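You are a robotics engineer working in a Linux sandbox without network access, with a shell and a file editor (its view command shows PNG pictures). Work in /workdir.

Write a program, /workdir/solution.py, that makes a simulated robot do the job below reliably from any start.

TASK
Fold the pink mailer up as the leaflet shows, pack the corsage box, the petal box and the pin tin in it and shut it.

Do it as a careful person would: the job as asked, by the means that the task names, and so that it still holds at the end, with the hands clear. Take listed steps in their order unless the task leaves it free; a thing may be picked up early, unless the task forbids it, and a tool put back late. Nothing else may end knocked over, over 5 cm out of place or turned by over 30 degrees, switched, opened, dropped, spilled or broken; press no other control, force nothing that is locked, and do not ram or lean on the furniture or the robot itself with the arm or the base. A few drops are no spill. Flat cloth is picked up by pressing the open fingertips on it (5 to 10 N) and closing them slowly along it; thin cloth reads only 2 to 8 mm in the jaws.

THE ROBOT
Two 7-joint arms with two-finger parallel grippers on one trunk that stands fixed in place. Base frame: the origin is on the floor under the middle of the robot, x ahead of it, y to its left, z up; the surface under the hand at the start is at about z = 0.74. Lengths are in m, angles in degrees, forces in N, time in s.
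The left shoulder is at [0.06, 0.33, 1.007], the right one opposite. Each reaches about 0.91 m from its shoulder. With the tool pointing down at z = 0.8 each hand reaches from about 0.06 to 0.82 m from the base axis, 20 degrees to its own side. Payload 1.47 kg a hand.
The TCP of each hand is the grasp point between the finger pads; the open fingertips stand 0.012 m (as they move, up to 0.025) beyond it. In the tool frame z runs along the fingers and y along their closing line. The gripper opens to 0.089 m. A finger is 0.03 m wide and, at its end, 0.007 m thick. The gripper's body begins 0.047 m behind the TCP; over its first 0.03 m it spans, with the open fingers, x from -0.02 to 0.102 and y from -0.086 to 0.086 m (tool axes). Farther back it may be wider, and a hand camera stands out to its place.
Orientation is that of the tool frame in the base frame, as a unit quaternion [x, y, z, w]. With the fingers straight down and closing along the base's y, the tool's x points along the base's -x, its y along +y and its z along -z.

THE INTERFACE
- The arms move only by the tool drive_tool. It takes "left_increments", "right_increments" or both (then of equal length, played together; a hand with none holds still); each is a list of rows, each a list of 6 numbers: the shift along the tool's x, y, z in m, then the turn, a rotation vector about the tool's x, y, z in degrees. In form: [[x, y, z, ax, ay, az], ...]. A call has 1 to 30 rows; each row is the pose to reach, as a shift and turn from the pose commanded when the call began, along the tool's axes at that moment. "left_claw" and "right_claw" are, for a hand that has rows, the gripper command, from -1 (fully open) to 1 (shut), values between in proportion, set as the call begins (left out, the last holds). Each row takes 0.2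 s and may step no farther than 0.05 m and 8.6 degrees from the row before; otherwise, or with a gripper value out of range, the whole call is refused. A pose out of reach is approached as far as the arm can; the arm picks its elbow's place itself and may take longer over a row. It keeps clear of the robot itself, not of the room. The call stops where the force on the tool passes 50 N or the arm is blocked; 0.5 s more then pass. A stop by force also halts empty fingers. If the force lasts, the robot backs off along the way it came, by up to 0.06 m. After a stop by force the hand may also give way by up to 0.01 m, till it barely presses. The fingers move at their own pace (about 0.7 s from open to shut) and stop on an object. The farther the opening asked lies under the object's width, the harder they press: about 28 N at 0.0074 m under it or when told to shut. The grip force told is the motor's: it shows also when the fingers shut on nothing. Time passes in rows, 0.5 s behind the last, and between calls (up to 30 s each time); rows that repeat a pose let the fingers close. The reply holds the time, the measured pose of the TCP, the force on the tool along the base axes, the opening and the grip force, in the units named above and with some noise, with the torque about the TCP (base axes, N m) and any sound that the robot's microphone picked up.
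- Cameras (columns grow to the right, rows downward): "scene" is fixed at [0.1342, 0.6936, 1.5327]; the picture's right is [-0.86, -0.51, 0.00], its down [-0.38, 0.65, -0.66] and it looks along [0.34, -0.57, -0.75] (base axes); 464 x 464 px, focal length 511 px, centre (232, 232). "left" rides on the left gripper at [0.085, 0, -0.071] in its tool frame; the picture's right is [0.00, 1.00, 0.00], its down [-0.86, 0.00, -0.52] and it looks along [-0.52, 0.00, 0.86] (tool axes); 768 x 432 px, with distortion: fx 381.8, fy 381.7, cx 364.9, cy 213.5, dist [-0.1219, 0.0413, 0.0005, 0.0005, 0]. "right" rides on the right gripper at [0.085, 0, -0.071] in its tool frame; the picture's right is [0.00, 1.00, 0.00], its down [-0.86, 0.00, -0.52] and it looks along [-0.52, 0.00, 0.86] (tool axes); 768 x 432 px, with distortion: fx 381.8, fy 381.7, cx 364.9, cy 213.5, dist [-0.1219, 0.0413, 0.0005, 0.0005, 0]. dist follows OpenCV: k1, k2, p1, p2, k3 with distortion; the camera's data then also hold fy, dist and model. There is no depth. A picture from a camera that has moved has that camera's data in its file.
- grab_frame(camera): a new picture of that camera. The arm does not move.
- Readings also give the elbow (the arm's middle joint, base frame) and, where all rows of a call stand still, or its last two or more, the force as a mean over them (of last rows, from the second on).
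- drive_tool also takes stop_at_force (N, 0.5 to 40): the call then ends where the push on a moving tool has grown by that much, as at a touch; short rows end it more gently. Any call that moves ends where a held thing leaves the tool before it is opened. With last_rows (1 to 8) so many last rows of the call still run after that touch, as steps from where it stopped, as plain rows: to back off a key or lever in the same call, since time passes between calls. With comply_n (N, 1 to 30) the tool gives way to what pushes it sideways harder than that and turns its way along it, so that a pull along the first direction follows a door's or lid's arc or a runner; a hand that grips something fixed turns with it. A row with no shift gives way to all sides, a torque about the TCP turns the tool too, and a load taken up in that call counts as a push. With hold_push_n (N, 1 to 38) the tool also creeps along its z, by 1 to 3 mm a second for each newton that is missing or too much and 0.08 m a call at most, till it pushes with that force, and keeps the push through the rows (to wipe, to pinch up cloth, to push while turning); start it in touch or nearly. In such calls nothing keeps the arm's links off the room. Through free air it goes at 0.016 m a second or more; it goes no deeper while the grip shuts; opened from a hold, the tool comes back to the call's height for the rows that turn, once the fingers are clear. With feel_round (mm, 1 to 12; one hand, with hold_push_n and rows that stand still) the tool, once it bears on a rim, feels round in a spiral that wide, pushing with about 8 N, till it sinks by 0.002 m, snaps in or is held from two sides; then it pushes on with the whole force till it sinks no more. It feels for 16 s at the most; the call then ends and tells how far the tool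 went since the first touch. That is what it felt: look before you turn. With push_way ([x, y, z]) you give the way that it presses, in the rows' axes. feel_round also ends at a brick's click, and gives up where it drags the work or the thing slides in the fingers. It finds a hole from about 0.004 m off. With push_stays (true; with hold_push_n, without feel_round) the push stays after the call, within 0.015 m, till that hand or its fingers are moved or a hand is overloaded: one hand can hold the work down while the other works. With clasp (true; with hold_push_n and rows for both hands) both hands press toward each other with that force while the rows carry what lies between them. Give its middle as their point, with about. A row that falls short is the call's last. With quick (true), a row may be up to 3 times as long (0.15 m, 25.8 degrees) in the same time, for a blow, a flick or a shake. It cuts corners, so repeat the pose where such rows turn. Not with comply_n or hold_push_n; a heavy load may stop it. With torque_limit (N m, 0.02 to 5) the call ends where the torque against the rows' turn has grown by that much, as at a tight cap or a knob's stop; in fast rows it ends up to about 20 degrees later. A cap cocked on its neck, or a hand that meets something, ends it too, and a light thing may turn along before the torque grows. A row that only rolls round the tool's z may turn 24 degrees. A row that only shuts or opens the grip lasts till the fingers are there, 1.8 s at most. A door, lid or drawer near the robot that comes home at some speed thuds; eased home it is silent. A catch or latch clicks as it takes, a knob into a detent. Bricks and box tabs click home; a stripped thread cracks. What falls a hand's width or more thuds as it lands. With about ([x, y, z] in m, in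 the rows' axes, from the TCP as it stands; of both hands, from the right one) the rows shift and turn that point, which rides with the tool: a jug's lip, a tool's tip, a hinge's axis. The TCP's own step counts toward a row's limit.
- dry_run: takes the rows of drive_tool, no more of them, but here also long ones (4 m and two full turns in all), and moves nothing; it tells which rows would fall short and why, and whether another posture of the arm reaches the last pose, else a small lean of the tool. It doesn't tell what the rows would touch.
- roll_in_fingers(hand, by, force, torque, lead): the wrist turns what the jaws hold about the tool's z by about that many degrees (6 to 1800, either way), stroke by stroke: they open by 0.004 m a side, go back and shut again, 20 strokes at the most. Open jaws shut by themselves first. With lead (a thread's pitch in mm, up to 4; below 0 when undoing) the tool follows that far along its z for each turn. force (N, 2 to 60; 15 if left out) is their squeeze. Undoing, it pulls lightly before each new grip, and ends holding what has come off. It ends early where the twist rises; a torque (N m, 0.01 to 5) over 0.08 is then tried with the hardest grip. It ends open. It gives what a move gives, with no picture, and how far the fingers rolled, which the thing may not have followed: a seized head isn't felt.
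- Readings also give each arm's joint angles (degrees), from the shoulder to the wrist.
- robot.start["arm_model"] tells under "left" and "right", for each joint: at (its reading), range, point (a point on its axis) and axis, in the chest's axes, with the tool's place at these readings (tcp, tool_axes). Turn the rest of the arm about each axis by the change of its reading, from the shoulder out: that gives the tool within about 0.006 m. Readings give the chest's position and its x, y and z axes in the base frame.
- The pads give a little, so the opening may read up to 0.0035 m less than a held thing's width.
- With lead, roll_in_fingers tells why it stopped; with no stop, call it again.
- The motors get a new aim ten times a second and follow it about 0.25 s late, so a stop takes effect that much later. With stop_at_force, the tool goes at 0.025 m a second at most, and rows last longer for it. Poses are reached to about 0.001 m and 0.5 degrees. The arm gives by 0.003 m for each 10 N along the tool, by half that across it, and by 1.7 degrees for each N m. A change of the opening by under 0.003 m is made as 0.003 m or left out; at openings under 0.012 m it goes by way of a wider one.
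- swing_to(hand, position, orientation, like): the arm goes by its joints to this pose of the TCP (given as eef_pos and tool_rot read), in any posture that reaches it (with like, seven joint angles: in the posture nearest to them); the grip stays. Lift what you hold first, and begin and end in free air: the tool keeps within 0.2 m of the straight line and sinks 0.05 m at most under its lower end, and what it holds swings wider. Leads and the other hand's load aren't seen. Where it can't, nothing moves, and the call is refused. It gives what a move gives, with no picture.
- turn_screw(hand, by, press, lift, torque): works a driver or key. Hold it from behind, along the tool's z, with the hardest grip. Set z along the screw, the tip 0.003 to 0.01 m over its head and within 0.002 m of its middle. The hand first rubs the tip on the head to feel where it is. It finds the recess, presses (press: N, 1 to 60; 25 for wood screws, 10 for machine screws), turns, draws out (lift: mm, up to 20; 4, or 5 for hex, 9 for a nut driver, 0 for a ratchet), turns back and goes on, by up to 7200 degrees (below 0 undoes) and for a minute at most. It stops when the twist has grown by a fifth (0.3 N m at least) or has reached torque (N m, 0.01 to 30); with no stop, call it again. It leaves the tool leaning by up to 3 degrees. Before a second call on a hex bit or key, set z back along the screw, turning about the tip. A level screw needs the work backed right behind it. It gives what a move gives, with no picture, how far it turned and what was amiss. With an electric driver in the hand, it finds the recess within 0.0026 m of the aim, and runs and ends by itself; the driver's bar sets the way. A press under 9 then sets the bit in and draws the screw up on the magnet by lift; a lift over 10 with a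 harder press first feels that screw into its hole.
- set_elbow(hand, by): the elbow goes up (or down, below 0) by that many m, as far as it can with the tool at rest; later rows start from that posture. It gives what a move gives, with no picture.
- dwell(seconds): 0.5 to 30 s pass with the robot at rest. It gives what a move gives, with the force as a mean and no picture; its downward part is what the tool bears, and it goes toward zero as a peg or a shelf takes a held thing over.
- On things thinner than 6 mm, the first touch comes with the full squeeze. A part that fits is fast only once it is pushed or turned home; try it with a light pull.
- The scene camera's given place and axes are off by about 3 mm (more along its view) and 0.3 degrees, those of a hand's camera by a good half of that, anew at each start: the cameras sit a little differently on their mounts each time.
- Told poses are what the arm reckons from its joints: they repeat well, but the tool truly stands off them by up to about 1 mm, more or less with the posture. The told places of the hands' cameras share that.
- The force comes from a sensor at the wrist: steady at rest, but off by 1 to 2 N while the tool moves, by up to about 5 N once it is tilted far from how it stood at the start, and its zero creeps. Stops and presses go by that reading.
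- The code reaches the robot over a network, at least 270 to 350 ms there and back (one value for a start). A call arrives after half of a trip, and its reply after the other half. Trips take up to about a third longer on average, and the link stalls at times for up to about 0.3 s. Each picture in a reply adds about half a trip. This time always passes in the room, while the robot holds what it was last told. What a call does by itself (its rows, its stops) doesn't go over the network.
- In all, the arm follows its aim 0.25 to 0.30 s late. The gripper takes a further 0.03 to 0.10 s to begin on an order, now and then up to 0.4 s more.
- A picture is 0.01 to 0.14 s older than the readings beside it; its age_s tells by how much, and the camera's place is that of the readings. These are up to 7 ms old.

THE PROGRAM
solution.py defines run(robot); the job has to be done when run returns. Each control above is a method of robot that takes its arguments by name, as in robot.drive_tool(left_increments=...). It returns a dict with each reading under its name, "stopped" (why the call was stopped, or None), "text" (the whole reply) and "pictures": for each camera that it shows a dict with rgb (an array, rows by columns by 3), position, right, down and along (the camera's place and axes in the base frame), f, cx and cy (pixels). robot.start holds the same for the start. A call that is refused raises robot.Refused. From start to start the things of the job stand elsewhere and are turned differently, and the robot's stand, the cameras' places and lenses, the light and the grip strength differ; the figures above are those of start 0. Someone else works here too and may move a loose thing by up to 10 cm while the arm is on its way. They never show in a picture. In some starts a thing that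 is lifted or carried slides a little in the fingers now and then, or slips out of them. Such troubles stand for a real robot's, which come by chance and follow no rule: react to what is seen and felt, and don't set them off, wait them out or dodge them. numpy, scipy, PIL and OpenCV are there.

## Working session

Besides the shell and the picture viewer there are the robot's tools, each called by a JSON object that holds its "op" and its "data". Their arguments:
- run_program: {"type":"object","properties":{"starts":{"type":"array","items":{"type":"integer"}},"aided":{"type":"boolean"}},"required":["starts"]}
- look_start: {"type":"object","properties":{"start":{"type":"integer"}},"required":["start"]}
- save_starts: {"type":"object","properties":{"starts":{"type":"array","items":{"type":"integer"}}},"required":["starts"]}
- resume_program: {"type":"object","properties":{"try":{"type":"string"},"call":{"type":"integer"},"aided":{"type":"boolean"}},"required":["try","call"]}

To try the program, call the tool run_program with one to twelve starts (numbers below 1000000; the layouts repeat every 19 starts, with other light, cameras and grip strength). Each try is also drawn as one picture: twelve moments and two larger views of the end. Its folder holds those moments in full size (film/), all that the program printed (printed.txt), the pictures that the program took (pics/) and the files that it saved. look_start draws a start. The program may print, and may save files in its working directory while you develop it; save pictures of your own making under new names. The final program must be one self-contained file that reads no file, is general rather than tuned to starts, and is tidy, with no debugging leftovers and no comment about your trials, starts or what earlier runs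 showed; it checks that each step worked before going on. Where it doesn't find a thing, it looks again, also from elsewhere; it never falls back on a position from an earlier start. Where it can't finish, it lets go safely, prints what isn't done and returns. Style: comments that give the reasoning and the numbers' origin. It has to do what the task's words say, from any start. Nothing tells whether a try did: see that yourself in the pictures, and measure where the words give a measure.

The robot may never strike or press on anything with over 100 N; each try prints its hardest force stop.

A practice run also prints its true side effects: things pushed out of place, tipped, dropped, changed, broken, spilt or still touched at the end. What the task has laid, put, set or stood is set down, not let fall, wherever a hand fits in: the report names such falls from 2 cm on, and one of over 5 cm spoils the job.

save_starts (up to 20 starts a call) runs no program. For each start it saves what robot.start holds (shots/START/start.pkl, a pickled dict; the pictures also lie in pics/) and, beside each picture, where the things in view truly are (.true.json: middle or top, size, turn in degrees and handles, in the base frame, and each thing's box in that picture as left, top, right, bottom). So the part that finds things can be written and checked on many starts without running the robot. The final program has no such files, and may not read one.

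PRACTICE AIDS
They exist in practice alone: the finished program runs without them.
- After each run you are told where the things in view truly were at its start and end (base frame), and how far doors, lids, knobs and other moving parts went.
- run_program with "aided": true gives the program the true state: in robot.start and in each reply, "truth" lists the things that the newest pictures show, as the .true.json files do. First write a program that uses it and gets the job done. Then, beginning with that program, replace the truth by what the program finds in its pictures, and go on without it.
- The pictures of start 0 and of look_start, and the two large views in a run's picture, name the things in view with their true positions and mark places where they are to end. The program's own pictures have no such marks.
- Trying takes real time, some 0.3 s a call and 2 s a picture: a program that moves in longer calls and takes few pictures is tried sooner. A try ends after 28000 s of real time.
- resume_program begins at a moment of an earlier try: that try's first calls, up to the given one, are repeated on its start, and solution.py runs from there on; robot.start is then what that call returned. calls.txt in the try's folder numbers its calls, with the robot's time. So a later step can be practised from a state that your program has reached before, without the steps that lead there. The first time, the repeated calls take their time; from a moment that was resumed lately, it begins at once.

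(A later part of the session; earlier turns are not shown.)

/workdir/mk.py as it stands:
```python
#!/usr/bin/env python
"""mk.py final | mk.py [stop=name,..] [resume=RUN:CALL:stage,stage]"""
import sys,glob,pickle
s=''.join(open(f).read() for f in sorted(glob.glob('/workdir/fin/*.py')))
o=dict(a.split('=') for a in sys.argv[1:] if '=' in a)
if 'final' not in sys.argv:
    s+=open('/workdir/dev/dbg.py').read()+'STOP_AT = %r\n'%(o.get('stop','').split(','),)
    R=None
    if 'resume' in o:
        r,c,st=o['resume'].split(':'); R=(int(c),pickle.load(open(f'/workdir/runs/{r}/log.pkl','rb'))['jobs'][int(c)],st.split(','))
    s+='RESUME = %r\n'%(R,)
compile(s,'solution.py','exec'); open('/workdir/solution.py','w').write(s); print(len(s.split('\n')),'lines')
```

```bash
cd /workdir && cmp solution.py solution_088.py && cat fin/g_flat.py
```

```text
# ---------------------------------------------------------------- the flat blank

def note_things(job, views):
    for name, item in ITEMS.items():
        found = [f for f in (find_item(v, item, job.state) for v in views) if f and f['whole'] and f['match'] > 0.78]
        if found:
            job.things[name] = max(found, key=lambda f: f['match'] + 0.1 * f['near'])


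def over_blank(job, shift=(0, 0, 0)):
    """Both cameras above the blank, as far as the arms reach, looking back over its front half at the table's edge."""
    def above(s):
        p = V(min(job.box.o[0] + 0.07, 0.6), job.box.o[1] + 0.12 * s, TABLE + 0.22) + shift
        return [Pose(p - V(*cs(heading_from(s, p)), 0) * max(0, beyond_reach(s, p) + 0.03), 0)]

    job.both(above(1), above(-1), openings={1: 0, -1: 0})


def survey(job):
    """Finds the things, the blank and the table's edge."""
    views = [job.view(camera, job.robot.start) for camera in job.mounts]
    job.swing(-1, Pose((0.42, -0.24, TABLE + 0.27), 0))
    job.swing(1, Pose((0.45, 0.32, TABLE + 0.27), 0))
    note_things(job, views)
    for x, y in ((0.6, -0.2), (0.45, -0.3), (0.6, -0.05)):
        if len(job.things) == len(ITEMS):
            break
        job.go(-1, Pose((x, y, TABLE + 0.3), 0))
        note_things(job, [job.view('right'), job.view('scene')])
    if len(job.things) < len(ITEMS):
        raise GiveUp('not found: ' + ', '.join(set(ITEMS) - set(job.things)))

    for shift in ((0, 0, 0), (-0.04, 0.03, 0.06), (0.03, -0.03, 0.1)):
        job.state = search_mailer([job.view(camera) for camera in job.mounts], {})
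        over_blank(job, shift)
        views = [job.view(HAND[s]) for s in HAND]
        job.edge = table_edge(views, WORK_Y)
        if job.fit(views) and job.edge:
            return
    raise GiveUp("the blank or the table's edge was not found")


def slide_blank(job, goal):
    """Slides and turns the blank with a shut hand pressed on each side flap. Card grips the table about
    as well as the fingertips do, so it follows only 0.75 of their shift and half of their turn."""
    for _ in range(7):
        over_blank(job)
        M = job.look()
        if np.linalg.norm(M.o - goal.o) < 0.008 and abs(M.psi - goal.psi) < 3:
            return M
        shift, turn = goal.o - M.o, goal.psi - M.psi
        spots = {s: M.vec(*0.137 * cs(90 * s + np.clip(turn, -28, 28)), 0) for s in HAND}
        if abs(turn) > 15:                              # turned first, where the left arm has room
            shift[0] = max(shift[0], 0.39 - M.o[0])
        if beyond_reach(-1, M.o + spots[-1]) > 0:       # the left hand draws it nearer by the front wall
            turn, spots = 0, {1: M.vec(-0.093, 0, 0)}
            job.go(-1, job.aim[-1].moved((-0.05, -0.2, 0)))
        part = 1 / max(1, abs(turn) / 27, np.linalg.norm(shift) / 0.13)     # at most what keeps the fingers on the flaps
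        shift, turn = shift * part, turn * part

        def finger(s, k, z):
            """At part k of the stroke; it starts back by half of what it will slip."""
            p = M.pt(0, 0, z) + (k - 0.125) / 0.75 * shift + spin((0, 0, 1), (k - 0.25) / 0.5 * turn) @ spots[s]
            return Pose(p, 0, (lean[s], 0), TIP).up(0.015 * cs(lean[s])[1])

        # Pushing away from the shoulder, the folded left arm would dig in, so its finger trails like a brush.
        lean = {1: 0, -1: 0}
        lean[1] = 12 * (finger(1, 1, 0).p[0] > finger(1, 0, 0).p[0] + 0.01)

        job.play({s: job.line(job.aim[s], [finger(s, 0, z) for z in (0.08, 0.012, 0.008, 0.005, CARD)]) for s in spots})
        n = math.ceil(max(np.linalg.norm(finger(s, 1, 0).p - finger(s, 0, 0).p) for s in spots) / 0.006)
        job.play({s: [finger(s, k, CARD) for k in np.clip(np.arange(-3, n + 2) / n, 0, 1)] for s in spots}, hold_push_n=10)
        for s in spots:
            job.sync(s)
        job.play({s: [job.aim[s].up(z) for z in (0.01, 0.04, 0.07)] for s in spots})
        job.state.update(x=M.o[0] + shift[0], y=M.o[1] + shift[1], psi=M.psi + turn)
    raise Hitch('the blank does not follow the fingers')


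def at_edge(job, gap):
    """The blank's frame when its front edge lies this far behind the table's."""
    y = job.choose_station(job.edge.o[0] + 0.125 + gap, BLANK).o[1]
    return Frame(*job.edge.pt(0.125 + gap, y - WORK_Y, 0)[:2], job.edge.psi)


def calibrate(job):
    """The cameras sit up to 3 mm off their told places. Seen from opposite sides and
    two heights, the blank shows by how much."""
    M = slide_blank(job, at_edge(job, 0.008))
    views = [job.view(HAND[s]) for s in HAND]
    for x, y, z, az, lean in ((0.06, 0.21, 0.14, -90, 10), (0.07, 0.14, 0.17, -165, 0)):
        job.both(*([M.pose((x, y * s, z), az * s, (0, lean * s))] for s in HAND))
        views += [job.view(HAND[s]) for s in HAND]
    mounts = [job.mounts[HAND[s]] for s in HAND]
    before = [m.copy() for m in mounts]
    state, _, share, _ = fit_edges(views, job.state, {'x': 0.01, 'y': 0.01, 'psi': 3}, mounts)
    edge = table_edge(views[:4], WORK_Y)
    if share < 0.7 or not edge:
        for m, old in zip(mounts, before):
            m[:] = old
        raise Hitch('the pictures of the blank disagree')
    job.state, job.edge, job.calibrated = state, edge, True


def on_front_wall(angle, height, y):
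    """A point on the front wall's outer face, this far from its hinge, at this fold angle."""
    c, s = cs(angle)
    return V(-0.0615 - height * c - CARD / 2 * s, y, CARD / 2 + height * s - CARD / 2 * c)


def crease_station(job):
    """Wholly on the table, and just so far out that a hand fits between the front wall and the
    robot: from x = 0.39 on, and more where the blank has to lie before the left shoulder."""
    x = 0.39 + 0.45 * (job.choose_station(0.39, BLANK).o[1] - WORK_Y)
    return job.choose_station(max(x, job.edge.o[0] + 0.138), BLANK)


def lift_front(job):
    """No finger gets under flat card on a table. So the left hand slides the front wall 13 mm over the
    table's edge, onto a waiting finger of the right, which scoops it up, pinches it and bends it upright."""
    M = job.box
    if M.gap(at_edge(job, 0.008)) > 0.014:
        M = slide_blank(job, at_edge(job, 0.008))
    F = Frame(*job.edge.pt(0.125 - 0.013, job.edge.local(M.o)[1], 0)[:2], job.edge.psi)
    w = 0.03
    y = np.clip(0.14 - F.o[1], -0.085, -0.06)     # the wrist has to fit between the trunk and the left shoulder

    def pinching(angle):
        return F.pose((-0.0615, y, 0.0535), 90, (0, -15)).turned(F.vec(0, 1, 0), angle - 90, F.pt(-0.0615, 0, CARD / 2))

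    def scooping(angle, tilt, depth):
        return pinching(tilt).put(F.pt(*on_front_wall(angle, 0.063, y)), (0, -w / 2, tip_z(w) - depth))

    def pressing(z):
        return Pose(M.pt(0, -0.03, z), -45, (15, 10), TIP)

    wait = scooping(0, 52, 0.008)
    job.both([pressing(0.16).moved((0, 0.12, 0))], [wait.moved((0.06, -0.12, 0.12)), wait.up(0.08)], openings={1: 0, -1: w})
    if job.read(-1, 'joint angles')[5] < 20:      # a straight wrist can't follow the fold; a higher elbow bends it
        job.swing(-1, wait.up(0.08), inward={-1: -3})
    job.both([pressing(0.06), pressing(0.008)], [wait.up(0.02)])
    job.go(-1, wait, step=0.004, touch=4)
    job.go(1, pressing(-0.001), pressing(-0.001).moved(F.vec(-F.local(M.o)[0] / 0.6 - 0.008, 0, 0)), step=0.003)
    job.go(-1, *(scooping(*k) for k in ((8, 46, 0.009), (16, 40, 0.012), (28, 40, 0.022), (40, 40, 0.035))),
           step=0.004, turn=3)
    job.play({-1: job.line(job.aim[-1], [pinching(40)], 0.004) + [pinching(40)] * 3}, {-1: 0})
    job.pinch(-1, 'front wall', most=0.0075)      # the wall may still lie aslant between the pads
    job.state.update(x=F.o[0], front=45)
    job.go(1, job.aim[1].up(0.02), watch_pose(F, 1))
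    job.go(-1, *(pinching(a).up(0.008 * min(1, (a - 40) / 50)) for a in [*range(45, 106, 5), 90]))

    x, y, _ = crease_station(job).o
    P, left = job.aim[-1].up(0.008), max(0, y - F.o[1])
    job.go(-1, P, P.moved((0, left, 0)), P.moved((x - F.o[0] - 0.02, left, 0)), step=0.015)
    job.release(-1, 0.04, job.aim[-1].up(0.1))
    job.state.update(x=x, y=F.o[1] + left)
    job.swing(-1, watch_pose(job.box, -1))
    job.look({'front': 50}, sweep(0, 90, 'front'))


def crease_front(job, deepest):
    """A fold keeps 0.69 of what it is bent beyond 30 degrees, so the wall must go to 160 to stay upright.
    The left hand pins the floor while a shut right finger bends the wall down to the height given."""
    if job.box.o[0] < crease_station(job).o[0] - 0.02:
        slide_blank(job, job.station)
    M = job.box
    y = np.clip(WORK_Y - M.o[1], -0.04, 0)      # keeps the right wrist off the left shoulder

    def pinning(z):
        return M.pose((0.04, y, z), -90, (20, 20), TIP)

    def bending(angle):
        p = on_front_wall(angle, 0.05, y - 0.02) + V(0, 0, 0.004 * np.clip((angle - 100) / 40, 0, 1))
        return M.pose(p, 90, (-np.clip(170 - angle, 20, 35), -10), (0, 0.006, tip_z(0)))

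    first = bending(max(20, job.angle('front') - 20))
    above = M.pose((-0.12, y - 0.06, 0.17), 90, (-20, -10))
    job.swing(-1, above)
    job.both([pinning(0.1), pinning(0.012)], [first.moved(M.vec(-0.02, 0, z)) for z in (0.05, 0.01)] + [first],
             openings={1: 0, -1: 0})
    job.go(1, pinning(0.004), step=0.003)
    # From about 130 degrees on, the ears lever the floor up; so the pin keeps its force, not its place.
    job.play({1: [job.aim[1]] * 6}, hold_push_n=16, push_stays=True)
    job.go(-1, *(bending(a) for a in np.r_[max(20, job.angle('front') - 20):130:5, 130:161:3]))
    for angle in range(166, 192, 3):       # the arm gives, so the measured height decides
        job.go(-1, bending(angle))
        if job.pose(-1).about(job.aim[-1].at).p[2] < TABLE + deepest or job.push(-1) > 32:
            break
    job.go(-1, *(bending(a) for a in range(angle - 10, 69, -10)), bending(70).up(0.06))
    job.sync(1)
    job.both([pinning(0.012), pinning(0.1), watch_pose(M, 1)], [above])
    job.swing(-1, watch_pose(M, -1))
    # The ears meet the side flaps on the way down and stay bent back.
    job.look({'front': 87, 'L front ear': -36, 'R front ear': -36}, sweep(40, 110, 'front'))
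```

```bash
cd /workdir && cut -c1-170 runs/089_start134/calls.txt | sed -n 28,100p
```

```text
28 46.3 s grab_frame
29 46.7 s grab_frame
30 49.7 s drive_tool
31 50.0 s grab_frame
32 50.5 s grab_frame
33 53.5 s drive_tool
34 56.8 s drive_tool
35 58.0 s drive_tool
36 60.0 s drive_tool
37 61.2 s drive_tool
38 64.2 s drive_tool
39 64.5 s grab_frame
40 65.0 s grab_frame
41 65.4 s grab_frame
42 67.4 s drive_tool
43 69.5 s swing_to
44 70.9 s drive_tool
45 73.7 s swing_to
46 73.9 s grab_frame
47 74.4 s grab_frame
48 78.0 s drive_tool
49 79.2 s drive_tool
50 81.2 s drive_tool
51 82.4 s drive_tool
52 85.2 s drive_tool
53 86.2 s drive_tool
54 87.3 s drive_tool
55 88.3 s drive_tool
56 90.3 s drive_tool
57 92.7 s drive_tool
58 93.9 s drive_tool
59 94.2 s grab_frame
60 94.7 s grab_frame
61 95.1 s grab_frame
62 97.0 s drive_tool
63 98.5 s drive_tool
64 100.5 s drive_tool
65 101.8 s drive_tool
66 103.8 s drive_tool
67 104.1 s grab_frame
68 104.5 s grab_frame
69 105.0 s grab_frame
70 106.5 s drive_tool
71 108.5 s swing_to
72 110.0 s drive_tool
73 112.8 s swing_to
74 113.1 s grab_frame
75 113.6 s grab_frame
76 117.2 s drive_tool
77 118.4 s drive_tool
78 120.4 s drive_tool
79 121.6 s drive_tool
80 124.4 s drive_tool
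81 125.4 s drive_tool
82 126.5 s drive_tool
83 127.5 s drive_tool
84 129.3 s drive_tool
85 132.5 s drive_tool
86 132.8 s grab_frame
87 133.2 s grab_frame
88 133.7 s grab_frame
89 135.6 s drive_tool
90 137.5 s swing_to
91 138.9 s drive_tool
92 141.6 s swing_to
93 141.9 s grab_frame
94 142.3 s grab_frame
95 143.9 s drive_tool
96 146.0 s drive_tool
97 147.2 s drive_tool
98 149.2 s drive_tool
```

```bash
cd /workdir && python mk.py stop=crease_front && cat fin/e_rig.py
```

```text
2003 lines


# ---------------------------------------------------------------- the arms

class Hitch(Exception):
    """A step did not go as planned; the hands are to be cleared and the step tried again."""


class Slip(Hitch):
    """The robot reports that what a hand held has left it."""


class GiveUp(Exception):
    """The job can't be finished."""


def shoulder(s):
    return V(0.06, 0.33 * s, 1.007)


def heading_from(s, p):
    """Heading of a point from this side's shoulder; the wrist turns about 175 degrees either way of it."""
    x, y, _ = p - shoulder(s)
    return math.degrees(math.atan2(y, x))


def beyond_reach(s, p):
    """How far a point lies outside of what an upright tool reaches with the elbow still bent."""
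    return np.linalg.norm((p - shoulder(s))[:2]) - 0.66


class Linkage:
    """The robot's own model of an arm, used to foresee and to choose where the elbow goes."""

    def __init__(self, model, side):
        self.model, self.side = {k: np.array(v, float) for k, v in model.items()}, side

    def stand(self, angles):
        """Each joint's point and axis, the TCP and the tool's axes."""
        m, R, t, points, axes = self.model, np.eye(3), V(0, 0, shoulder(1)[2]), [], []
        for point, axis, change in zip(m['point'], m['axis'], angles - m['at']):
            points.append(R @ point + t)
            axes.append(R @ axis)
            Q = spin(axis, change)
            R, t = R @ Q, t + R @ (point - Q @ point)
        return np.array(points), np.array(axes), R @ m['tcp'] + t, R @ m['tool_axes'].T

    def inward(self, angles):
        """How far the elbow is turned from its highest place toward the other arm."""
        points = self.stand(angles)[0]
        axis, elbow = points[4] - points[0], points[3] - points[0]
        across = np.cross(axis, (0, 0, 1))
        up = np.cross(across, axis) / np.linalg.norm(axis)
        return self.side * math.degrees(math.atan2(elbow @ across, elbow @ up))

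    def step(self, angles, pose, inward=None):
        """One step toward a pose with the least turning of the joints, which is how the arm follows its rows."""
        points, axes, tcp, R = self.stand(angles)
        J = np.c_[np.cross(axes, tcp - points), axes].T
        error = np.r_[pose.tcp - tcp, cv2.Rodrigues(pose.R @ R.T)[0].ravel()]
        if inward is not None:
            now = self.inward(angles)
            J = np.vstack([J, [self.inward(angles + e) - now for e in np.eye(7)]])
            error = np.r_[error, math.radians(inward - now)]
        change = np.degrees(J.T @ np.linalg.solve(J @ J.T + 1e-4 * np.eye(len(J)), error))
        return angles + change * min(1, 20 / (abs(change).max() + 1e-9))

    def elbows(self, angles, rows):
        """Where the elbow will be after each row."""
        for row in rows:
            for _ in range(3):
                angles = self.step(angles, row)
            yield self.stand(angles)[0][3]

    def posture(self, pose, inward, near):
        """Joint angles for a pose. Of the shoulder's two ways to stand alike, that which is
        nearer to the angles given is taken, unless it is near the joints' ends at 175 degrees."""
        s, heading = self.side, heading_from(self.side, pose.tcp)
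        angles = V(-s * heading, 20, 0, 110, 0, 80, s * (pose.az - heading))
        for part in np.r_[np.linspace(0, 1, 10), np.ones(10)]:
            angles = self.step(angles, Pose(pose.p, pose.az, part * pose.lean, pose.at), part * inward)
        ways = [np.r_[wrap(angles[:3] * (1, k, 1) + V(90, 0, 90) * (1 - k)), angles[3:]] for k in (1, -1)]
        return min(ways, key=lambda q: abs(q - near).max() + 1000 * max(0, abs(q[:3]).max() - 135))


ELBOW_Y = -0.375   # the room's wall stands as near as y = -0.52, and the arm is 0.12 m thick on that side
INWARD = {1: 0, -1: 40}    # the right arm reaches across; its elbow turned in keeps its wrist bent


class Arms:
    """Moves the tools along poses in the base frame. Everything is keyed by side."""

    def __init__(self, robot):
        self.robot, self.last, self.aim, self.clicks = robot, robot.start, {}, 0
        self.linkage = {s: Linkage(robot.start['arm_model'][HAND[s]], s) for s in HAND}
        for s in HAND:
            self.sync(s)

    def read(self, s, what):
        return np.array(self.last[HAND[s] + '_' + what], float)

    def opening(self, s):
        return float(self.read(s, 'opening'))

    def push(self, s):
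        """Upward force on the tool."""
        return self.read(s, 'force')[2]

    def pose(self, s):
        p = self.read(s, 'eef_pos')
        near = self.aim[s].az if s in self.aim else heading_from(s, p) + s * self.read(s, 'joint angles')[6]
        return Pose.of(p, Rot.from_quat(self.read(s, 'tool_rot')).as_matrix(), near)

    def sync(self, s):
        """Rows count from the commanded pose, which a stop resets to the measured one."""
        self.aim[s] = self.pose(s).about(self.aim[s].at if s in self.aim else (0, 0, 0))

    def call(self, control, **arguments):
        try:
            self.last = getattr(self.robot, control)(**arguments)
        except self.robot.Refused as refusal:
            raise Hitch('%s was refused: %s' % (control, refusal))
        self.clicks += sum(line.count('click') for line in self.last['text'].split('\n') if line.startswith('heard'))

    def line(self, start, poses, step=0.04, turn=8.0):
        """Rows from start through the poses, none longer than step (m) and turn (degrees)."""
        rows = []
        for a, b in zip([start, *poses], poses):
            n = max(1, math.ceil(np.linalg.norm(b.tcp - a.tcp) / step), math.ceil(abs(b.az - a.az) / turn))
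            while True:
                part = [a.toward(b, k / n) for k in range(n + 1)]
                if all(np.linalg.norm(u.tcp - v.tcp) <= step + 1e-6 and turn_between(u.R, v.R) <= turn + 1e-3
                       for u, v in zip(part, part[1:])):
                    break
                n += 1
            rows += part[1:]
        return rows

    def rows_clear_of_wall(self, rows):
        """How many of these rows the right arm can play before its elbow nears the room's wall.
        If that is none, the elbow is first turned up, which brings it back over the shoulder."""
        def count(y=ELBOW_Y):
            limit = min(y, self.read(-1, 'elbow')[1] - 0.005)
            elbows = self.linkage[-1].elbows(self.read(-1, 'joint angles'), rows)
            return next((i for i, elbow in enumerate(elbows) if elbow[1] < limit), len(rows))

        if count() < min(3, len(rows)):
            self.call('set_elbow', hand='right', by=0.3)
            if self.last['stopped'] or 'out of reach' in self.last['text']:
                self.sync(-1)
            if count(ELBOW_Y - 0.035) < min(2, len(rows)):
                raise Hitch('the right elbow would come too near the wall')
        return max(count(), 2)

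    def play(self, paths, openings=None, touch=None, **options):
        """Plays each hand's rows together. Returns whether the touch asked for was felt."""
        n = max(map(len, paths.values()))
        paths, misses = {s: list(rows) + [rows[-1]] * (n - len(rows)) for s, rows in paths.items()}, 0
        while any(paths.values()):
            n = self.rows_clear_of_wall(paths[-1][:30]) if -1 in paths else 30
            arguments = {'stop_at_force': touch} if touch else dict(options)
            for s, rows in paths.items():
                c = self.aim[s]
                arguments[HAND[s] + '_increments'] = [
                    np.r_[(b.tcp - c.tcp) @ c.R, Rot.from_matrix(c.R.T @ b.R).as_rotvec(degrees=True)].tolist()
                    for b in rows[:n]]
                if openings and s in openings:
                    arguments[HAND[s] + '_claw'] = float(np.clip(1 - 2 * openings[s] / 0.0889, -1, 1))
            self.call('drive_tool', **arguments)
            stop = self.last['stopped'] or ''
            short = re.search(r'out of reach.*?row (\d+).*', self.last['text'])
            row = re.search(r'row (\d+)', stop) or short
            n = int(row.group(1)) if row else n
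            asked = {s: rows[:n][-1] for s, rows in paths.items()}
            self.aim.update(asked)
            paths = {s: rows[n:] for s, rows in paths.items()}
            if not stop and not short:
                continue
            for s in paths:
                self.sync(s)
            if 'as much as was asked' in stop:
                return True
            if stop:
                raise (Slip if 'left the tool' in stop else Hitch)(stop)
            # A row missed by a hair does no harm: go on from where the arm got to.
            misses += 1
            if misses > 3 or any(np.linalg.norm(self.aim[s].tcp - asked[s].tcp) > 0.012 for s in paths):
                raise Hitch(short.group(0))
            paths = {s: [self.aim[s].toward(row, 0.5) for row in rows[:1]] + rows for s, rows in paths.items()}
        return False

    def go(self, s, *poses, step=0.04, turn=8.0, opening=None, touch=None):
        return self.play({s: self.line(self.aim[s], poses, step, turn)},
                         None if opening is None else {s: opening}, touch)

    def both(self, left, right, step=0.04, openings=None):
        self.play({1: self.line(self.aim[1], left, step), -1: self.line(self.aim[-1], right, step)}, openings)

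    def grip(self, s, opening, pose=None):
        """Sets the opening and waits for it. Narrowing on a fold lets the card slide
        between the pads, which the robot takes for a loss; nothing is lost then."""
        for _ in range(3):
            try:
                self.play({s: self.line(self.aim[s], [pose]) + [pose] * 2 if pose else [self.aim[s]]}, {s: opening})
                break
            except Slip:
                continue
        return self.opening(s)

    def pinch(self, s, what, most=0.0055):
        """Shuts on one layer of card, which reads 3 mm less the give of the pads."""
        if not 0.0012 < self.grip(s, 0) < most:
            raise Hitch('the fingers did not find the %s' % what)

    def release(self, s, opening, *away, step=0.04):
        """Opens, gives the fingers 0.8 s, then leaves."""
        try:
            self.play({s: [self.aim[s]] * 4 + self.line(self.aim[s], away, step)}, {s: opening})
        except Slip:
            self.go(s, *away, step=step, opening=opening)

    def swing(self, s, pose, inward=INWARD):
        """Goes to a pose in free air by the joints, which also sets the posture."""
        like = self.linkage[s].posture(pose, inward[s], self.read(s, 'joint angles'))
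        self.call('swing_to', hand=HAND[s], position=pose.tcp.tolist(),
                  orientation=Rot.from_matrix(pose.R).as_quat().tolist(), like=np.clip(like, -175, 175).tolist())
        self.aim[s] = pose
        self.sync(s)
        if self.last['stopped']:
            raise Hitch(self.last['stopped'])

    def swings_straight(self, s, pose):
        """Whether a swing to this pose keeps the fingertips within 0.035 m of the straight way."""
        linkage, start = self.linkage[s], self.read(s, 'joint angles')
        end = linkage.posture(pose, INWARD[s], start)
        way = np.linspace(self.aim[s].about(TIP).p, pose.about(TIP).p, 30)
        tips = (tcp + R @ TIP for _, _, tcp, R in map(linkage.stand, np.linspace(start, end, 7)))
        return all(np.linalg.norm(way - tip, axis=1).min() < 0.035 for tip in tips)

    def unwind(self, s):
        """From move to move the elbow wanders and the joints wind up, so the posture is set anew."""
        linkage, angles, P = self.linkage[s], self.read(s, 'joint angles'), self.aim[s]
        if abs(linkage.inward(angles) - INWARD[s]) > 12 or abs(linkage.posture(P, INWARD[s], angles) - angles).max() > 60:
            self.swing_safely(s, P)

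    def swing_safely(self, s, pose):
        """A swing that strays sideways sinks 0.05 m at most, so it is safe from 0.33 m above the table."""
        def high(P):
            return P.up(max(0, TABLE + 0.33 - P.tcp[2]))

        if self.swings_straight(s, pose):
            self.swing(s, pose)
        else:
            (self.swing if self.swings_straight(s, high(self.aim[s])) else self.go)(s, high(self.aim[s]))
            self.swing(s, high(pose))
            self.go(s, pose)

    def travel(self, s, pose):
        """A move through free air. Along rows the elbow drifts outward as the hand rises, so a swing is better.
        Nor do rows serve a wrist that is straight or bent backward: it would run into its stop."""
        if self.read(s, 'joint angles')[5] > 10 and not self.swings_straight(s, pose):
            self.go(s, pose)
        else:
            self.swing_safely(s, pose)
```

{"op": "run_program", "data": {"starts": [134], "aided": true}}

```text
start 134: the program ran to its end; ended at 95 s after 52 calls; force stops 0; side effects: none; picture: runs/090_start134/film.png
truly, at the start (base frame, m): pink mailer middle [0.343, 0.181, 0.741], turned -123.0 degrees; corsage box middle [0.448, -0.217, 0.756], turned 93.0 degrees; pink mailer inside top [0.346, 0.179, 0.743], turned -123.0 degrees; petal box middle [0.533, -0.214, 0.755], turned 93.0 degrees; pin tin middle [0.618, -0.21, 0.754], turned 93.0 degrees; order board middle [0.533, -0.214, 0.743], turned 93.0 degrees; pink mailer back wall middle [0.421, 0.13, 0.741], turned to -0.0 degrees (shut 90.0, open 0.0); pink mailer right back ear middle [0.351, 0.024, 0.741], turned to 0.0 degrees (shut 90.0, open 0.0); pink mailer right outer wall middle [0.269, 0.068, 0.741], turned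 to 0.0 degrees (shut 90.0, open 0.0); pink mailer right lid wing middle [0.436, -0.017, 0.741], turned to 0.0 degrees (shut 90.0, open 0.0); pink mailer lid middle [0.498, 0.08, 0.741], turned to 0.0 degrees (shut 90.0, open 0.0); pink mailer front wall middle [0.265, 0.231, 0.741], turned to 0.0 degrees (shut 90.0, open 0.0); pink mailer right wall top middle [0.25, 0.038, 0.741], turned to 0.0 degrees (shut 90.0, open 0.0); pink mailer left back ear middle [0.489, 0.238, 0.741], turned to 0.0 degrees (shut 90.0, open 0.0); pink mailer left outer wall middle [0.417, 0.294, 0.741], turned to 0.0 degrees (shut 90.0, open 0.0); pink mailer right front ear middle [0.197, 0.124, 0.741], turned to -0.0 degrees (shut 90.0, open 0.0)
truly, at the end (base frame, m): pink mailer middle [0.392, 0.197, 0.742], turned -88.0 degrees; pink mailer inside top [0.396, 0.197, 0.743], turned -88.0 degrees; pin tin middle [0.618, -0.21, 0.754], turned 93.0 degrees; pink mailer right inner wall middle [0.398, -0.008, 0.742], turned to -0.0 degrees (shut 90.0, open 0.0); pink mailer left inner wall middle [0.386, 0.401, 0.742], turned to -0.0 degrees (shut 90.0, open 0.0); pink mailer right wall top middle [0.397, 0.027, 0.742], turned to 0.6 degrees (shut 90.0, open 0.0); pink mailer left wall top middle [0.387, 0.366, 0.742], turned to 0.4 degrees (shut 90.0, open 0.0); pink mailer right front ear middle [0.314, 0.067, 0.764], turned to 0.1 degrees (shut 90.0, open 0.0); pink mailer right outer wall middle [0.396, 0.062, 0.742], turned to -0.0 degrees (shut 90.0, open 0.0); pink mailer left outer wall middle [0.388, 0.331, 0.742], turned to -0.0 degrees (shut 90.0, open 0.0); pink mailer left front ear middle [0.306, 0.321, 0.764], turned to 0.2 degrees (shut 90.0, open 0.0); pink mailer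 left back ear middle [0.48, 0.327, 0.742], turned to 0.2 degrees (shut 90.0, open 0.0); pink mailer right back ear middle [0.487, 0.072, 0.742], turned to 0.1 degrees (shut 90.0, open 0.0); order board middle [0.533, -0.214, 0.743], turned 93.0 degrees; pink mailer left lid wing middle [0.574, 0.318, 0.742], turned to 0.2 degrees (shut 90.0, open 0.0); pink mailer right lid wing middle [0.581, 0.087, 0.742], turned to 0.2 degrees (shut 90.0, open 0.0)
truly, parts that move: pink mailer back wall turns from 90 (shut) to 0 (open) degrees: -0 at the start, -0 to 4 on the way, -0 at the end; pink mailer right back ear turns from 90 (shut) to 0 (open) degrees: 0 at the start, 0 to 0.1 on the way, 0.1 at the end; pink mailer right outer wall turns from 90 (shut) to 0 (open) degrees: 0 at the start, 0 to 0.2 on the way, -0 at the end; pink mailer right lid wing turns from 90 (shut) to 0 (open) degrees: 0 at the start, 0 to 0.2 on the way, 0.2 at the end; pink mailer lid turns from 90 (shut) to 0 (open) degrees: 0 at the start, 0 to 0 on the way, -0 at the end; pink mailer front wall turns from 90 (shut) to 0 (open) degrees: 0 at the start, 0 to 86.7 on the way, 47.3 at the end; pink mailer right wall top turns from 90 (shut) to 0 (open) degrees: 0 at the start, 0 to 0.7 on the way, 0.6 at the end; pink mailer left back ear turns from 90 (shut) to 0 (open) degrees: 0 at the start, 0 to 0.2 on the way, 0.2 at the end
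Stopped: stop for the test. Not done: folding the mailer, packing, shutting the mailer.
```

```bash
cd /workdir && grep -vE "^   >>" runs/090_start134/trace.txt | sed -E 's/ F\[[^]]*\] w[0-9.]+//g' | cut -c1-190; grep -E "^(fit|==|  mounts)" runs/090_start134/dbg.txt | cut -c1-150; head -27 runs/089_start134/calls.txt | awk '{printf "%s:%s:%s ", $1,$2,substr($4,1,2)}'; ls runs/089_start134
```

```text
#1 t=4 swing:822 | l [48, -26, 342] | r [294, -312, 270] |  | q [59, -24, -21, 119, -8, 83, -139] [124, 40, -126, 128, 32, 81, -15] ey-168 SWING_TO
#2 t=8 swing:822 | l [14, 175, 269] | r [294, -312, 270] |  | q [4, -17, -2, 127, 0, 70, 2] [124, 40, -126, 128, 32, 81, -15] ey-169 SWING_TO
#6 t=12 over_blank:1052 | l [-5, 136, 220] | r [126, -64, 219] |  | q [5, -22, 0, 140, 0, 62, 5] [114, 46, -88, 102, 46, 80, 17] ey-116
#9 t=14 over_blank:1052 | l [-6, 138, 221] | r [125, -63, 220] |  | q [5, -22, 0, 140, 0, 62, 5] [114, 46, -88, 102, 47, 81, 16] ey-114
#10 t=15 swing:822 | l [-6, 138, 221] | r [125, -64, 220] |  | q [5, -22, 0, 140, 0, 62, 5] [111, 34, -79, 102, 35, 74, 24] ey-149 SWING_TO
#13 t=19 slide_blank:1106 | l [-37, 126, 27] | r [32, -139, 27] |  | q [4, -2, 0, 159, 0, 22, 5] [124, 39, -66, 131, 54, 45, 20] ey-137
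#14 t=26 slide_blank:1108 | l [-60, 116, 27] | r [78, -117, 27] |  | q [3, -13, -1, 172, -1, 21, 4] [93, 51, -56, 103, 52, 55, 14] ey-83
#15 t=28 slide_blank:1108 | l [-63, 114, 27] | r [85, -113, 27] |  | q [4, -14, 0, 173, 0, 21, 5] [89, 53, -54, 97, 51, 57, 15] ey-77
#16 t=29 slide_blank:1111 | l [-67, 115, 92] | r [85, -113, 94] |  | q [4, -32, 0, 171, 0, 42, 4] [92, 48, -60, 96, 46, 64, 18] ey-94
#17 t=31 over_blank:1052 | l [74, 116, 214] | r [67, -124, 217] |  | q [3, -14, -2, 134, 0, 61, 2] [98, 37, -69, 93, 36, 75, 24] ey-134
#20 t=35 slide_blank:1106 | l [9, 135, 28] | r [5, -139, 27] |  | q [2, -1, -3, 159, 0, 23, -1] [104, 44, -58, 116, 51, 50, 17] ey-101
#21 t=39 slide_blank:1108 | l [-3, 135, 27] | r [-12, -137, 27] |  | q [2, -8, -4, 167, -1, 21, -1] [113, 40, -59, 123, 50, 46, 21] ey-120
#22 t=40 slide_blank:1111 | l [-5, 136, 92] | r [-14, -138, 92] |  | q [1, -24, -3, 165, -2, 39, 0] [121, 34, -70, 123, 41, 52, 27] ey-153
#23 t=42 over_blank:1052 | l [64, 118, 214] | r [62, -120, 214] |  | q [3, -22, -1, 141, -1, 62, 2] [107, 33, -72, 99, 33, 73, 28] ey-149
#28 t=47 calibrate:1128 | l [60, 208, 139] | r [62, -211, 140] |  | q [13, -14, -31, 145, 3, 50, -109] [102, 8, -63, 130, 22, 42, -66] ey-260
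#31 t=51 calibrate:1128 | l [70, 138, 170] | r [72, -142, 170] |  | q [26, -20, -27, 145, -11, 54, -158] [90, 20, -47, 108, 17, 59, -130] ey-195
#34 t=55 lift_front:1174 | l [30, 110, 178] | r [-71, -184, 145] |  | q [17, -20, -16, 143, 1, 65, -89] [95, -18, -31, 154, -76, 32, 25] ey-373
#35 t=57 lift_front:1174 | l [6, 93, 183] | r [-146, -67, 102] |  | q [11, -20, -11, 143, 7, 72, -47] [100, 8, -18, 137, -72, 33, 48] ey-236
#36 t=59 lift_front:1177 | l [5, -28, 32] | r [-146, -68, 42] |  | q [21, 5, 0, 148, 23, 40, -43] [103, 19, -23, 134, -80, 27, 61] ey-188
#37 t=61 lift_front:1178 | l [5, -28, 32] | r [-145, -68, 21] |  | q [21, 5, 0, 148, 23, 40, -43] [103, 23, -23, 133, -84, 26, 66] ey-171
#38 t=66 lift_front:1179 | l [-14, -27, 27] | r [-122, -68, 21] |  | q [23, -1, 2, 157, 27, 36, -44] [103, 23, -23, 133, -84, 26, 66] ey-171
#39 t=70 lift_front:1180 | l [-14, -27, 27] | r [-95, -60, 45] | front=38 | q [23, -1, 2, 157, 27, 36, -44] [106, 24, -23, 132, -87, 37, 68] ey-169
#40 t=72 lift_front:1182 | l [-15, -26, 27] | r [-103, -60, 36] | front=39 | q [23, -1, 2, 157, 27, 36, -44] [109, 25, -25, 132, -88, 37, 70] ey-163
#41 t=73 pinch:809 | l [-16, -26, 27] | r [-103, -60, 36] | front=39 | q [23, -1, 2, 157, 27, 36, -44] [109, 26, -24, 132, -88, 37, 70] ey-163
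#42 t=76 lift_front:1185 | l [86, 242, 210] | r [-103, -60, 36] | front=39 | q [-3, 11, -42, 119, 42, 99, -148] [109, 26, -24, 132, -87, 37, 70] ey-163
#43 t=80 lift_front:1186 | l [87, 242, 209] | r [-62, -59, 62] | back=2 front=87 | q [-3, 11, -42, 119, 42, 99, -148] [44, 17, 21, 132, 1, 18, -28] ey-224
#44 t=82 lift_front:1190 | l [39, 242, 209] | r [-62, -59, 70] | back=4 front=84 | q [-3, 11, -42, 119, 42, 99, -148] [39, 20, 21, 127, 2, 22, -34] ey-224
#45 t=84 lift_front:1191 | l [26, 242, 209] | r [-85, -55, 169] | front=47 | q [-3, 11, -42, 119, 42, 99, -148] [36, 8, 24, 123, 7, 37, -36] ey-262
#46 t=87 swing:822 | l [26, 243, 209] | r [10, -237, 210] | front=47 | q [-3, 11, -42, 119, 42, 99, -148] [-60, -35, 71, 142, 92, 84, -125] ey-172 SWING_TO
#49 t=90 clear:1009 | l [26, 243, 209] | r [9, -237, 210] | front=47 | q [-3, 11, -42, 119, 42, 99, -148] [-60, -35, 70, 142, 92, 84, -125] ey-172
#50 t=92 clear:1013 | l [26, 243, 209] | r [9, -278, 259] | front=47 | q [-3, 11, -42, 119, 42, 99, -148] [-58, -37, 58, 140, 84, 92, -122] ey-176
#51 t=93 clear:1009 | l [26, 243, 209] | r [9, -278, 259] | front=47 | q [-3, 11, -42, 119, 42, 99, -148] [-58, -37, 58, 140, 84, 92, -122] ey-176
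#52 t=95 clear:1013 | l [27, 284, 258] | r [9, -278, 259] | front=47 | q [-6, 14, -45, 108, 41, 109, -147] [-58, -37, 58, 140, 84, 92, -122] ey-176
== survey #0 t=0
fit #8 q=0.65 n=233 err 0.2 -1.2 0.1
== calibrate #8 t=12
fit #12 q=0.63 n=226 err 0.2 -1.4 0.1
fit #19 q=0.86 n=318 err 0.8 -1.4 -0.4
fit #25 q=0.82 n=290 err 1.1 -1.3 0.3
  mounts [-0.5  0.6  4.3  0.   0.  -0.3] [-0.   0.4  2.3 -0.1  0.1  0. ] edge [0.2099 0.2   ] 0.3 err [-0.0005, -0.0014, 0.3209]
== lift_front #33 t=51
fit #48 q=0.98 n=556 err -0.9 -2.9 0.2 front 47/47
== crease_front(np.float64(0.0215),) #48 t=87
1:3.7:sw 2:7.5:sw 3:7.9:gr 4:8.4:gr 5:8.9:gr 6:11.8:dr 7:12.1:gr 8:12.5:gr 9:13.9:dr 10:14.2:gr 11:14.7:gr 12:17.9:dr 13:24.8:dr 14:26.6:dr 15:28.1:dr 16:30.0:dr 17:30.3:gr 18:30.7:gr 19:33.7:dr 20:37.5:dr 21:39.1:dr 22:40.7:dr 23:41.1:gr 24:41.5:gr 25:42.1:gr 26:42.6:gr 27:46.0:dr calls.txt
film
film.png
pics
printed.txt
solution.py
```

```bash
cd /workdir && cat fin/f_job.py
```

```text
# ---------------------------------------------------------------- looking, holding, trying again

WORK_Y = 0.2


def watch_pose(M, s, lean=55):
    """Out of the way at the box's side, with the box in the hand's camera, and not too near the shoulder."""
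    P = M.pose((-0.02, 0.24 * s, 0.21), -90 * s, (0, lean * s))
    return P.moved((max(0, 0.41 - P.p[0]), 0, 0))


def hold_pose(M, s):
    """Pinching the front wall from above, leaning out so that the other hand has room."""
    return M.pose((-0.0615, 0.056 * s, 0.052), -90 * s, (0, 35 * s))


class Job(Arms):
    """The arms together with what is known of the scene."""

    def __init__(self, robot):
        super().__init__(robot)
        self.mounts = {camera: np.zeros(6) for camera in robot.start['pictures']}
        self.woods, self.calibrated = {}, False
        self.state = {}       # the mailer: x, y, psi and the angles of the hinges worked so far
        self.things = {}      # where each thing to pack was last seen
        self.loose = set()    # the things that were picked up and have not been set down
        self.edge = None      # the table's front edge
        self.station = None   # where the mailer is to stand for the work in hand
        self.tabs = {1: 0, -1: 0}   # clicks heard from each side wall's two tabs
        self.locked = set()   # the hinges that those tabs hold at 90 degrees
        self.holder = None    # the hand that has the front wall

    @property
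    def box(self):
        return Frame(self.state['x'], self.state['y'], self.state['psi'])

    def angle(self, name):
        return self.state.get(name, 0)

    @property
    def lid_angle(self):
        """Against the table: 90 upright, 180 shut."""
        return self.angle('back') + self.angle('lid')

    def view(self, camera, reply=None):
        picture = (reply or self.robot.grab_frame(camera=camera))['pictures'][camera]
        blocks = [part for s in HAND for part in gripper_parts(self.pose(s), self.opening(s))]
        view = View(picture, self.mounts[camera], self.woods.get(camera), blocks)
        self.woods[camera] = view.wood_colour
        return view

    def fit(self, views, expect=None, sweeps=(), least=0.5):
        """Updates the mailer's state if the pictures pin it down to 3 mm and
        confirm the `least` share of its outline; tells whether they did."""
        guess = {**self.state, **(expect or {})}
        unsure = [*(expect or ()), *(k for changes in sweeps for k in changes[0])]
        spread = {**{k: 4 for k in guess if k not in self.locked}, **dict.fromkeys(unsure, 12),
                  'x': 0.02, 'y': 0.02, 'psi': 6}
        state, errors, share, count = find_mailer(views, guess, spread, sweeps)
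        if share < least or count < 50 or max(errors['x'], errors['y']) > 0.003:
            return False
        self.state = state
        return True

    def look(self, expect=None, sweeps=()):
        """Measures the mailer with both hands' cameras. `expect` gives what the last moves should
        have changed, `sweeps` what else may have come of them."""
        for s in HAND:
            if s != self.holder:
                self.unwind(s)
                self.sync(s)
        if not self.fit([self.view(HAND[s]) for s in HAND], expect, sweeps):
            self.state.update(expect or {})
            raise Hitch('the mailer is not seen as expected')
        return self.box

    def relocate(self):
        """Finds the mailer wherever it is and however its folds stand, from more than one place."""
        sweeps = sweep(-60, 110, *(k for k in PANELS if k in self.state and k not in self.locked))
        for shift in ((0, 0, 0.03), (0.05, 0.03, 0.07), (-0.03, -0.03, 0.05)):
            views = [self.view(camera) for camera in self.mounts]
            self.state = search_mailer(views, self.state)
            M = Frame(self.state['x'], self.state['y'], 0)
            for s in (-1, 1):
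                self.swing_safely(s, watch_pose(M, s).moved(shift))
            if self.fit([self.view(HAND[s]) for s in HAND], sweeps=sweeps):
                return
        raise GiveUp('the mailer can no longer be made out')

    def park(self, s):
        self.travel(s, watch_pose(self.box, s))

    def hold(self, s, press=0.003, grasp=hold_pose):
        """Takes the front wall with this hand, pressing the box lightly onto the table, and parks the other.
        The pinch squares the box to the hand, so the frame returned is exact along x."""
        if self.holder != s:
            self.let_go()
            for _ in range(3):
                M = self.box
                self.play({s: self.line(self.aim[s], [hold_pose(M, s).up(0.13)]),
                           -s: self.line(self.aim[-s], [watch_pose(M, -s)])}, {s: 0.04})
                if self.look().gap(M) < 0.025:
                    break
            P = grasp(self.box, s)
            self.go(s, P.up(0.05))
            self.go(s, P, step=0.012)
            self.pinch(s, 'front wall')
            self.holder = s
        self.go(s, grasp(self.box, s).up(-press))
        return self.box

    def let_go(self):
        if self.holder:
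            s, self.holder = self.holder, None
            P = self.aim[s].up(0.003)
            self.go(s, P)
            self.release(s, 0.03, P.up(0.11))

    def choose_station(self, x, outline, turn=0):
        """Both arms work best with the mailer at y = 0.2. It goes farther left, turning by `turn` degrees a metre,
        where its outline would come within 0.085 m of a thing: the board reaches 0.071 m from those on it."""
        y = WORK_Y
        for name, f in self.things.items():
            if f['y'] < WORK_Y and not is_inside(self, name):
                left = 0.085 ** 2 - (x + outline[:, 0] - f['x']) ** 2
                y = max([y, *(f['y'] - outline[left > 0, 1] + np.sqrt(left[left > 0]))])
        self.station = Frame(x, y, turn * (y - WORK_Y))
        return self.station

    def drag(self, s):
        """Slides the box by its front wall to its station, by the way that is farthest from the things."""
        if self.station.gap(self.box) > 0.012:
            (x0, y0, _), (x, y, _), psi = self.hold(s, press=0).o, self.station.o, self.station.psi
            corner = Frame(x0, y, psi) if y > y0 else Frame(x, y0, psi)
            self.go(s, hold_pose(corner, s), hold_pose(self.station, s), step=0.012, turn=3)
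            self.state.update(x=x, y=y, psi=psi)
            self.let_go()

    def clear(self):
        """Lets go of everything and raises both hands out of the work. A lifted blank is set down first."""
        holder, self.holder = self.holder, None
        for s in sorted(HAND, key=lambda s: (s == holder, -self.aim[s].tcp[2])):
            self.sync(s)
            if s == holder and self.aim[s].tcp[2] > TABLE + 0.07:
                self.go(s, self.aim[s].up(TABLE + 0.05 - self.aim[s].tcp[2]), step=0.015)
            self.grip(s, min(0.085, self.opening(s) + 0.012))
            # Along the fingers if that is free, else straight up, else away from the other arm.
            for out in (self.aim[s].back(0.05), self.aim[s].up(0.05), self.aim[s].moved((0.03, 0.04 * s, 0.03))):
                try:
                    self.go(s, out, out.up(max(0.02, TABLE + 0.24 - out.tcp[2])), step=0.015)
                    break
                except Hitch:
                    continue

    def achieve(self, what, done, action, *arguments, tries=4):
        """Repeats an action until `done` says so. After a hitch the hands are cleared and the mailer is found anew."""
        lost = False
        for left in range(tries, -1, -1):
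            try:
                if lost:
                    self.clear()
                    self.relocate()
                lost = False
                if done():
                    return
                if left:
                    action(self, *arguments)
            except Hitch as hitch:
                print('%s: %s; looking again' % (what, hitch))
                lost = True
        raise GiveUp(what + ' did not work')
```

```bash
cd /workdir && grep -h -o -H -E "edge \[[0-9. ]+\] -?[0-9.]+" runs/*/dbg.txt | sed -E 's#runs/[0-9]+_start##; s#/dbg.txt:edge##' | sort -n -u -k1,1 | tr '\n' ';'; echo; python mk.py resume=090_start134:33:lift_front
```

```text
1 [0.2104 0.2   ] -0.1;2 [0.2119 0.2   ] -0.2;3 [0.2597 0.2   ] 0.3;4 [0.3591 0.2   ] 0.0;5 [0.2595 0.2   ] 0.2;6 [0.2596 0.2   ] -0.0;7 [0.2111 0.2   ] -0.3;8 [0.2116 0.2   ] 0.2;9 [0.3109 0.2   ] 0.3;10 [0.2593 0.2   ] 0.2;11 [0.2626 0.2   ] -0.5;12 [0.2104 0.2   ] 0.2;13 [0.2094 0.2   ] 0.3;14 [0.3117 0.2   ] 0.2;15 [0.2606 0.2   ] -0.4;16 [0.2112 0.2   ] -0.2;17 [0.2586 0.2   ] 0.2;18 [0.2108 0.2   ] -0.2;23 [0.3619 0.2   ] -0.3;26 [0.2111 0.2   ] -0.1;33 [0.3112 0.2   ] -0.1;42 [0.3597 0.2   ] 0.2;57 [0.2112 0.2   ] -0.1;102 [0.2096 0.2   ] -0.3;105 [0.2604 0.2   ] -0.1;116 [0.211 0.2  ] 0.1;134 [0.2099 0.2   ] 0.3;
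2003 lines
```

{"op": "resume_program", "data": {"try": "089_start134", "call": 32}}

```text
start 134: the program ran to its end; ended at 57 s after 2 calls; force stops 0; side effects: none; picture: runs/091_start134/film.png
truly, at the start (base frame, m): pink mailer middle [0.343, 0.181, 0.741], turned -123.0 degrees; corsage box middle [0.448, -0.217, 0.756], turned 93.0 degrees; pink mailer inside top [0.346, 0.179, 0.743], turned -123.0 degrees; petal box middle [0.533, -0.214, 0.755], turned 93.0 degrees; pin tin middle [0.618, -0.21, 0.754], turned 93.0 degrees; order board middle [0.533, -0.214, 0.743], turned 93.0 degrees; pink mailer back wall middle [0.421, 0.13, 0.741], turned to -0.0 degrees (shut 90.0, open 0.0); pink mailer right back ear middle [0.351, 0.024, 0.741], turned to 0.0 degrees (shut 90.0, open 0.0); pink mailer right outer wall middle [0.269, 0.068, 0.741], turned to 0.0 degrees (shut 90.0, open 0.0); pink mailer right lid wing middle [0.436, -0.017, 0.741], turned to 0.0 degrees (shut 90.0, open 0.0); pink mailer lid middle [0.498, 0.08, 0.741], turned to 0.0 degrees (shut 90.0, open 0.0); pink mailer front wall middle [0.265, 0.231, 0.741], turned to 0.0 degrees (shut 90.0, open 0.0); pink mailer right wall top middle [0.25, 0.038, 0.741], turned to 0.0 degrees (shut 90.0, open 0.0); pink mailer left back ear middle [0.489, 0.238, 0.741], turned to 0.0 degrees (shut 90.0, open 0.0); pink mailer left outer wall middle [0.417, 0.294, 0.741], turned to 0.0 degrees (shut 90.0, open 0.0); pink mailer right front ear middle [0.197, 0.124, 0.741], turned to -0.0 degrees (shut 90.0, open 0.0)
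truly, at the end (base frame, m): pink mailer middle [0.345, 0.203, 0.741], turned -90.0 degrees; corsage box middle [0.448, -0.217, 0.756], turned 93.0 degrees; pink mailer inside top [0.349, 0.203, 0.743], turned -90.0 degrees; petal box middle [0.533, -0.214, 0.755], turned 93.0 degrees; pin tin middle [0.618, -0.21, 0.754], turned 93.0 degrees; pink mailer right front ear middle [0.254, 0.075, 0.742], turned to 0.1 degrees (shut 90.0, open 0.0); pink mailer front wall middle [0.252, 0.202, 0.742], turned to 0.1 degrees (shut 90.0, open 0.0); pink mailer right outer wall middle [0.345, 0.068, 0.742], turned to 0.0 degrees (shut 90.0, open 0.0); pink mailer left outer wall middle [0.345, 0.338, 0.742], turned to 0.0 degrees (shut 90.0, open 0.0); pink mailer right wall top middle [0.346, 0.033, 0.742], turned to 0.5 degrees (shut 90.0, open 0.0); pink mailer left wall top middle [0.345, 0.373, 0.742], turned to 0.4 degrees (shut 90.0, open 0.0); pink mailer left back ear middle [0.436, 0.33, 0.742], turned to 0.1 degrees (shut 90.0, open 0.0); pink mailer left front ear middle [0.253, 0.33, 0.742], turned to 0.0 degrees (shut 90.0, open 0.0); pink mailer left inner wall middle [0.345, 0.407, 0.742], turned to -0.0 degrees (shut 90.0, open 0.0); pink mailer right inner wall middle [0.346, -0.001, 0.742], turned to -0.0 degrees (shut 90.0, open 0.0); pink mailer back wall middle [0.438, 0.203, 0.741], turned to 0.0 degrees (shut 90.0, open 0.0)
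truly, parts that move: pink mailer back wall turns from 90 (shut) to 0 (open) degrees: -0 at the start, -0 to -0 on the way, 0 at the end; pink mailer right back ear turns from 90 (shut) to 0 (open) degrees: 0 at the start, 0 to 0 on the way, 0 at the end; pink mailer right outer wall turns from 90 (shut) to 0 (open) degrees: 0 at the start, 0 to 0 on the way, 0 at the end; pink mailer right lid wing turns from 90 (shut) to 0 (open) degrees: 0 at the start, 0 to 0.1 on the way, 0.1 at the end; pink mailer lid turns from 90 (shut) to 0 (open) degrees: 0 at the start, 0 to 0 on the way, 0 at the end; pink mailer front wall turns from 90 (shut) to 0 (open) degrees: 0 at the start, 0 to 0.1 on the way, 0.1 at the end; pink mailer right wall top turns from 90 (shut) to 0 (open) degrees: 0 at the start, 0 to 0.5 on the way, 0.5 at the end; pink mailer left back ear turns from 90 (shut) to 0 (open) degrees: 0 at the start, 0 to 0.1 on the way, 0.1 at the end
  #35 lift_front: right hand out of reach, approached as far as the arm can: row 6 (row 6: the arm would meet the robot's body; 
Stopped out of reach, approached as far as the arm can: row 6 (row 6: the arm would meet the robot's body; short by 0.016 m and 0.0 degrees)
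```

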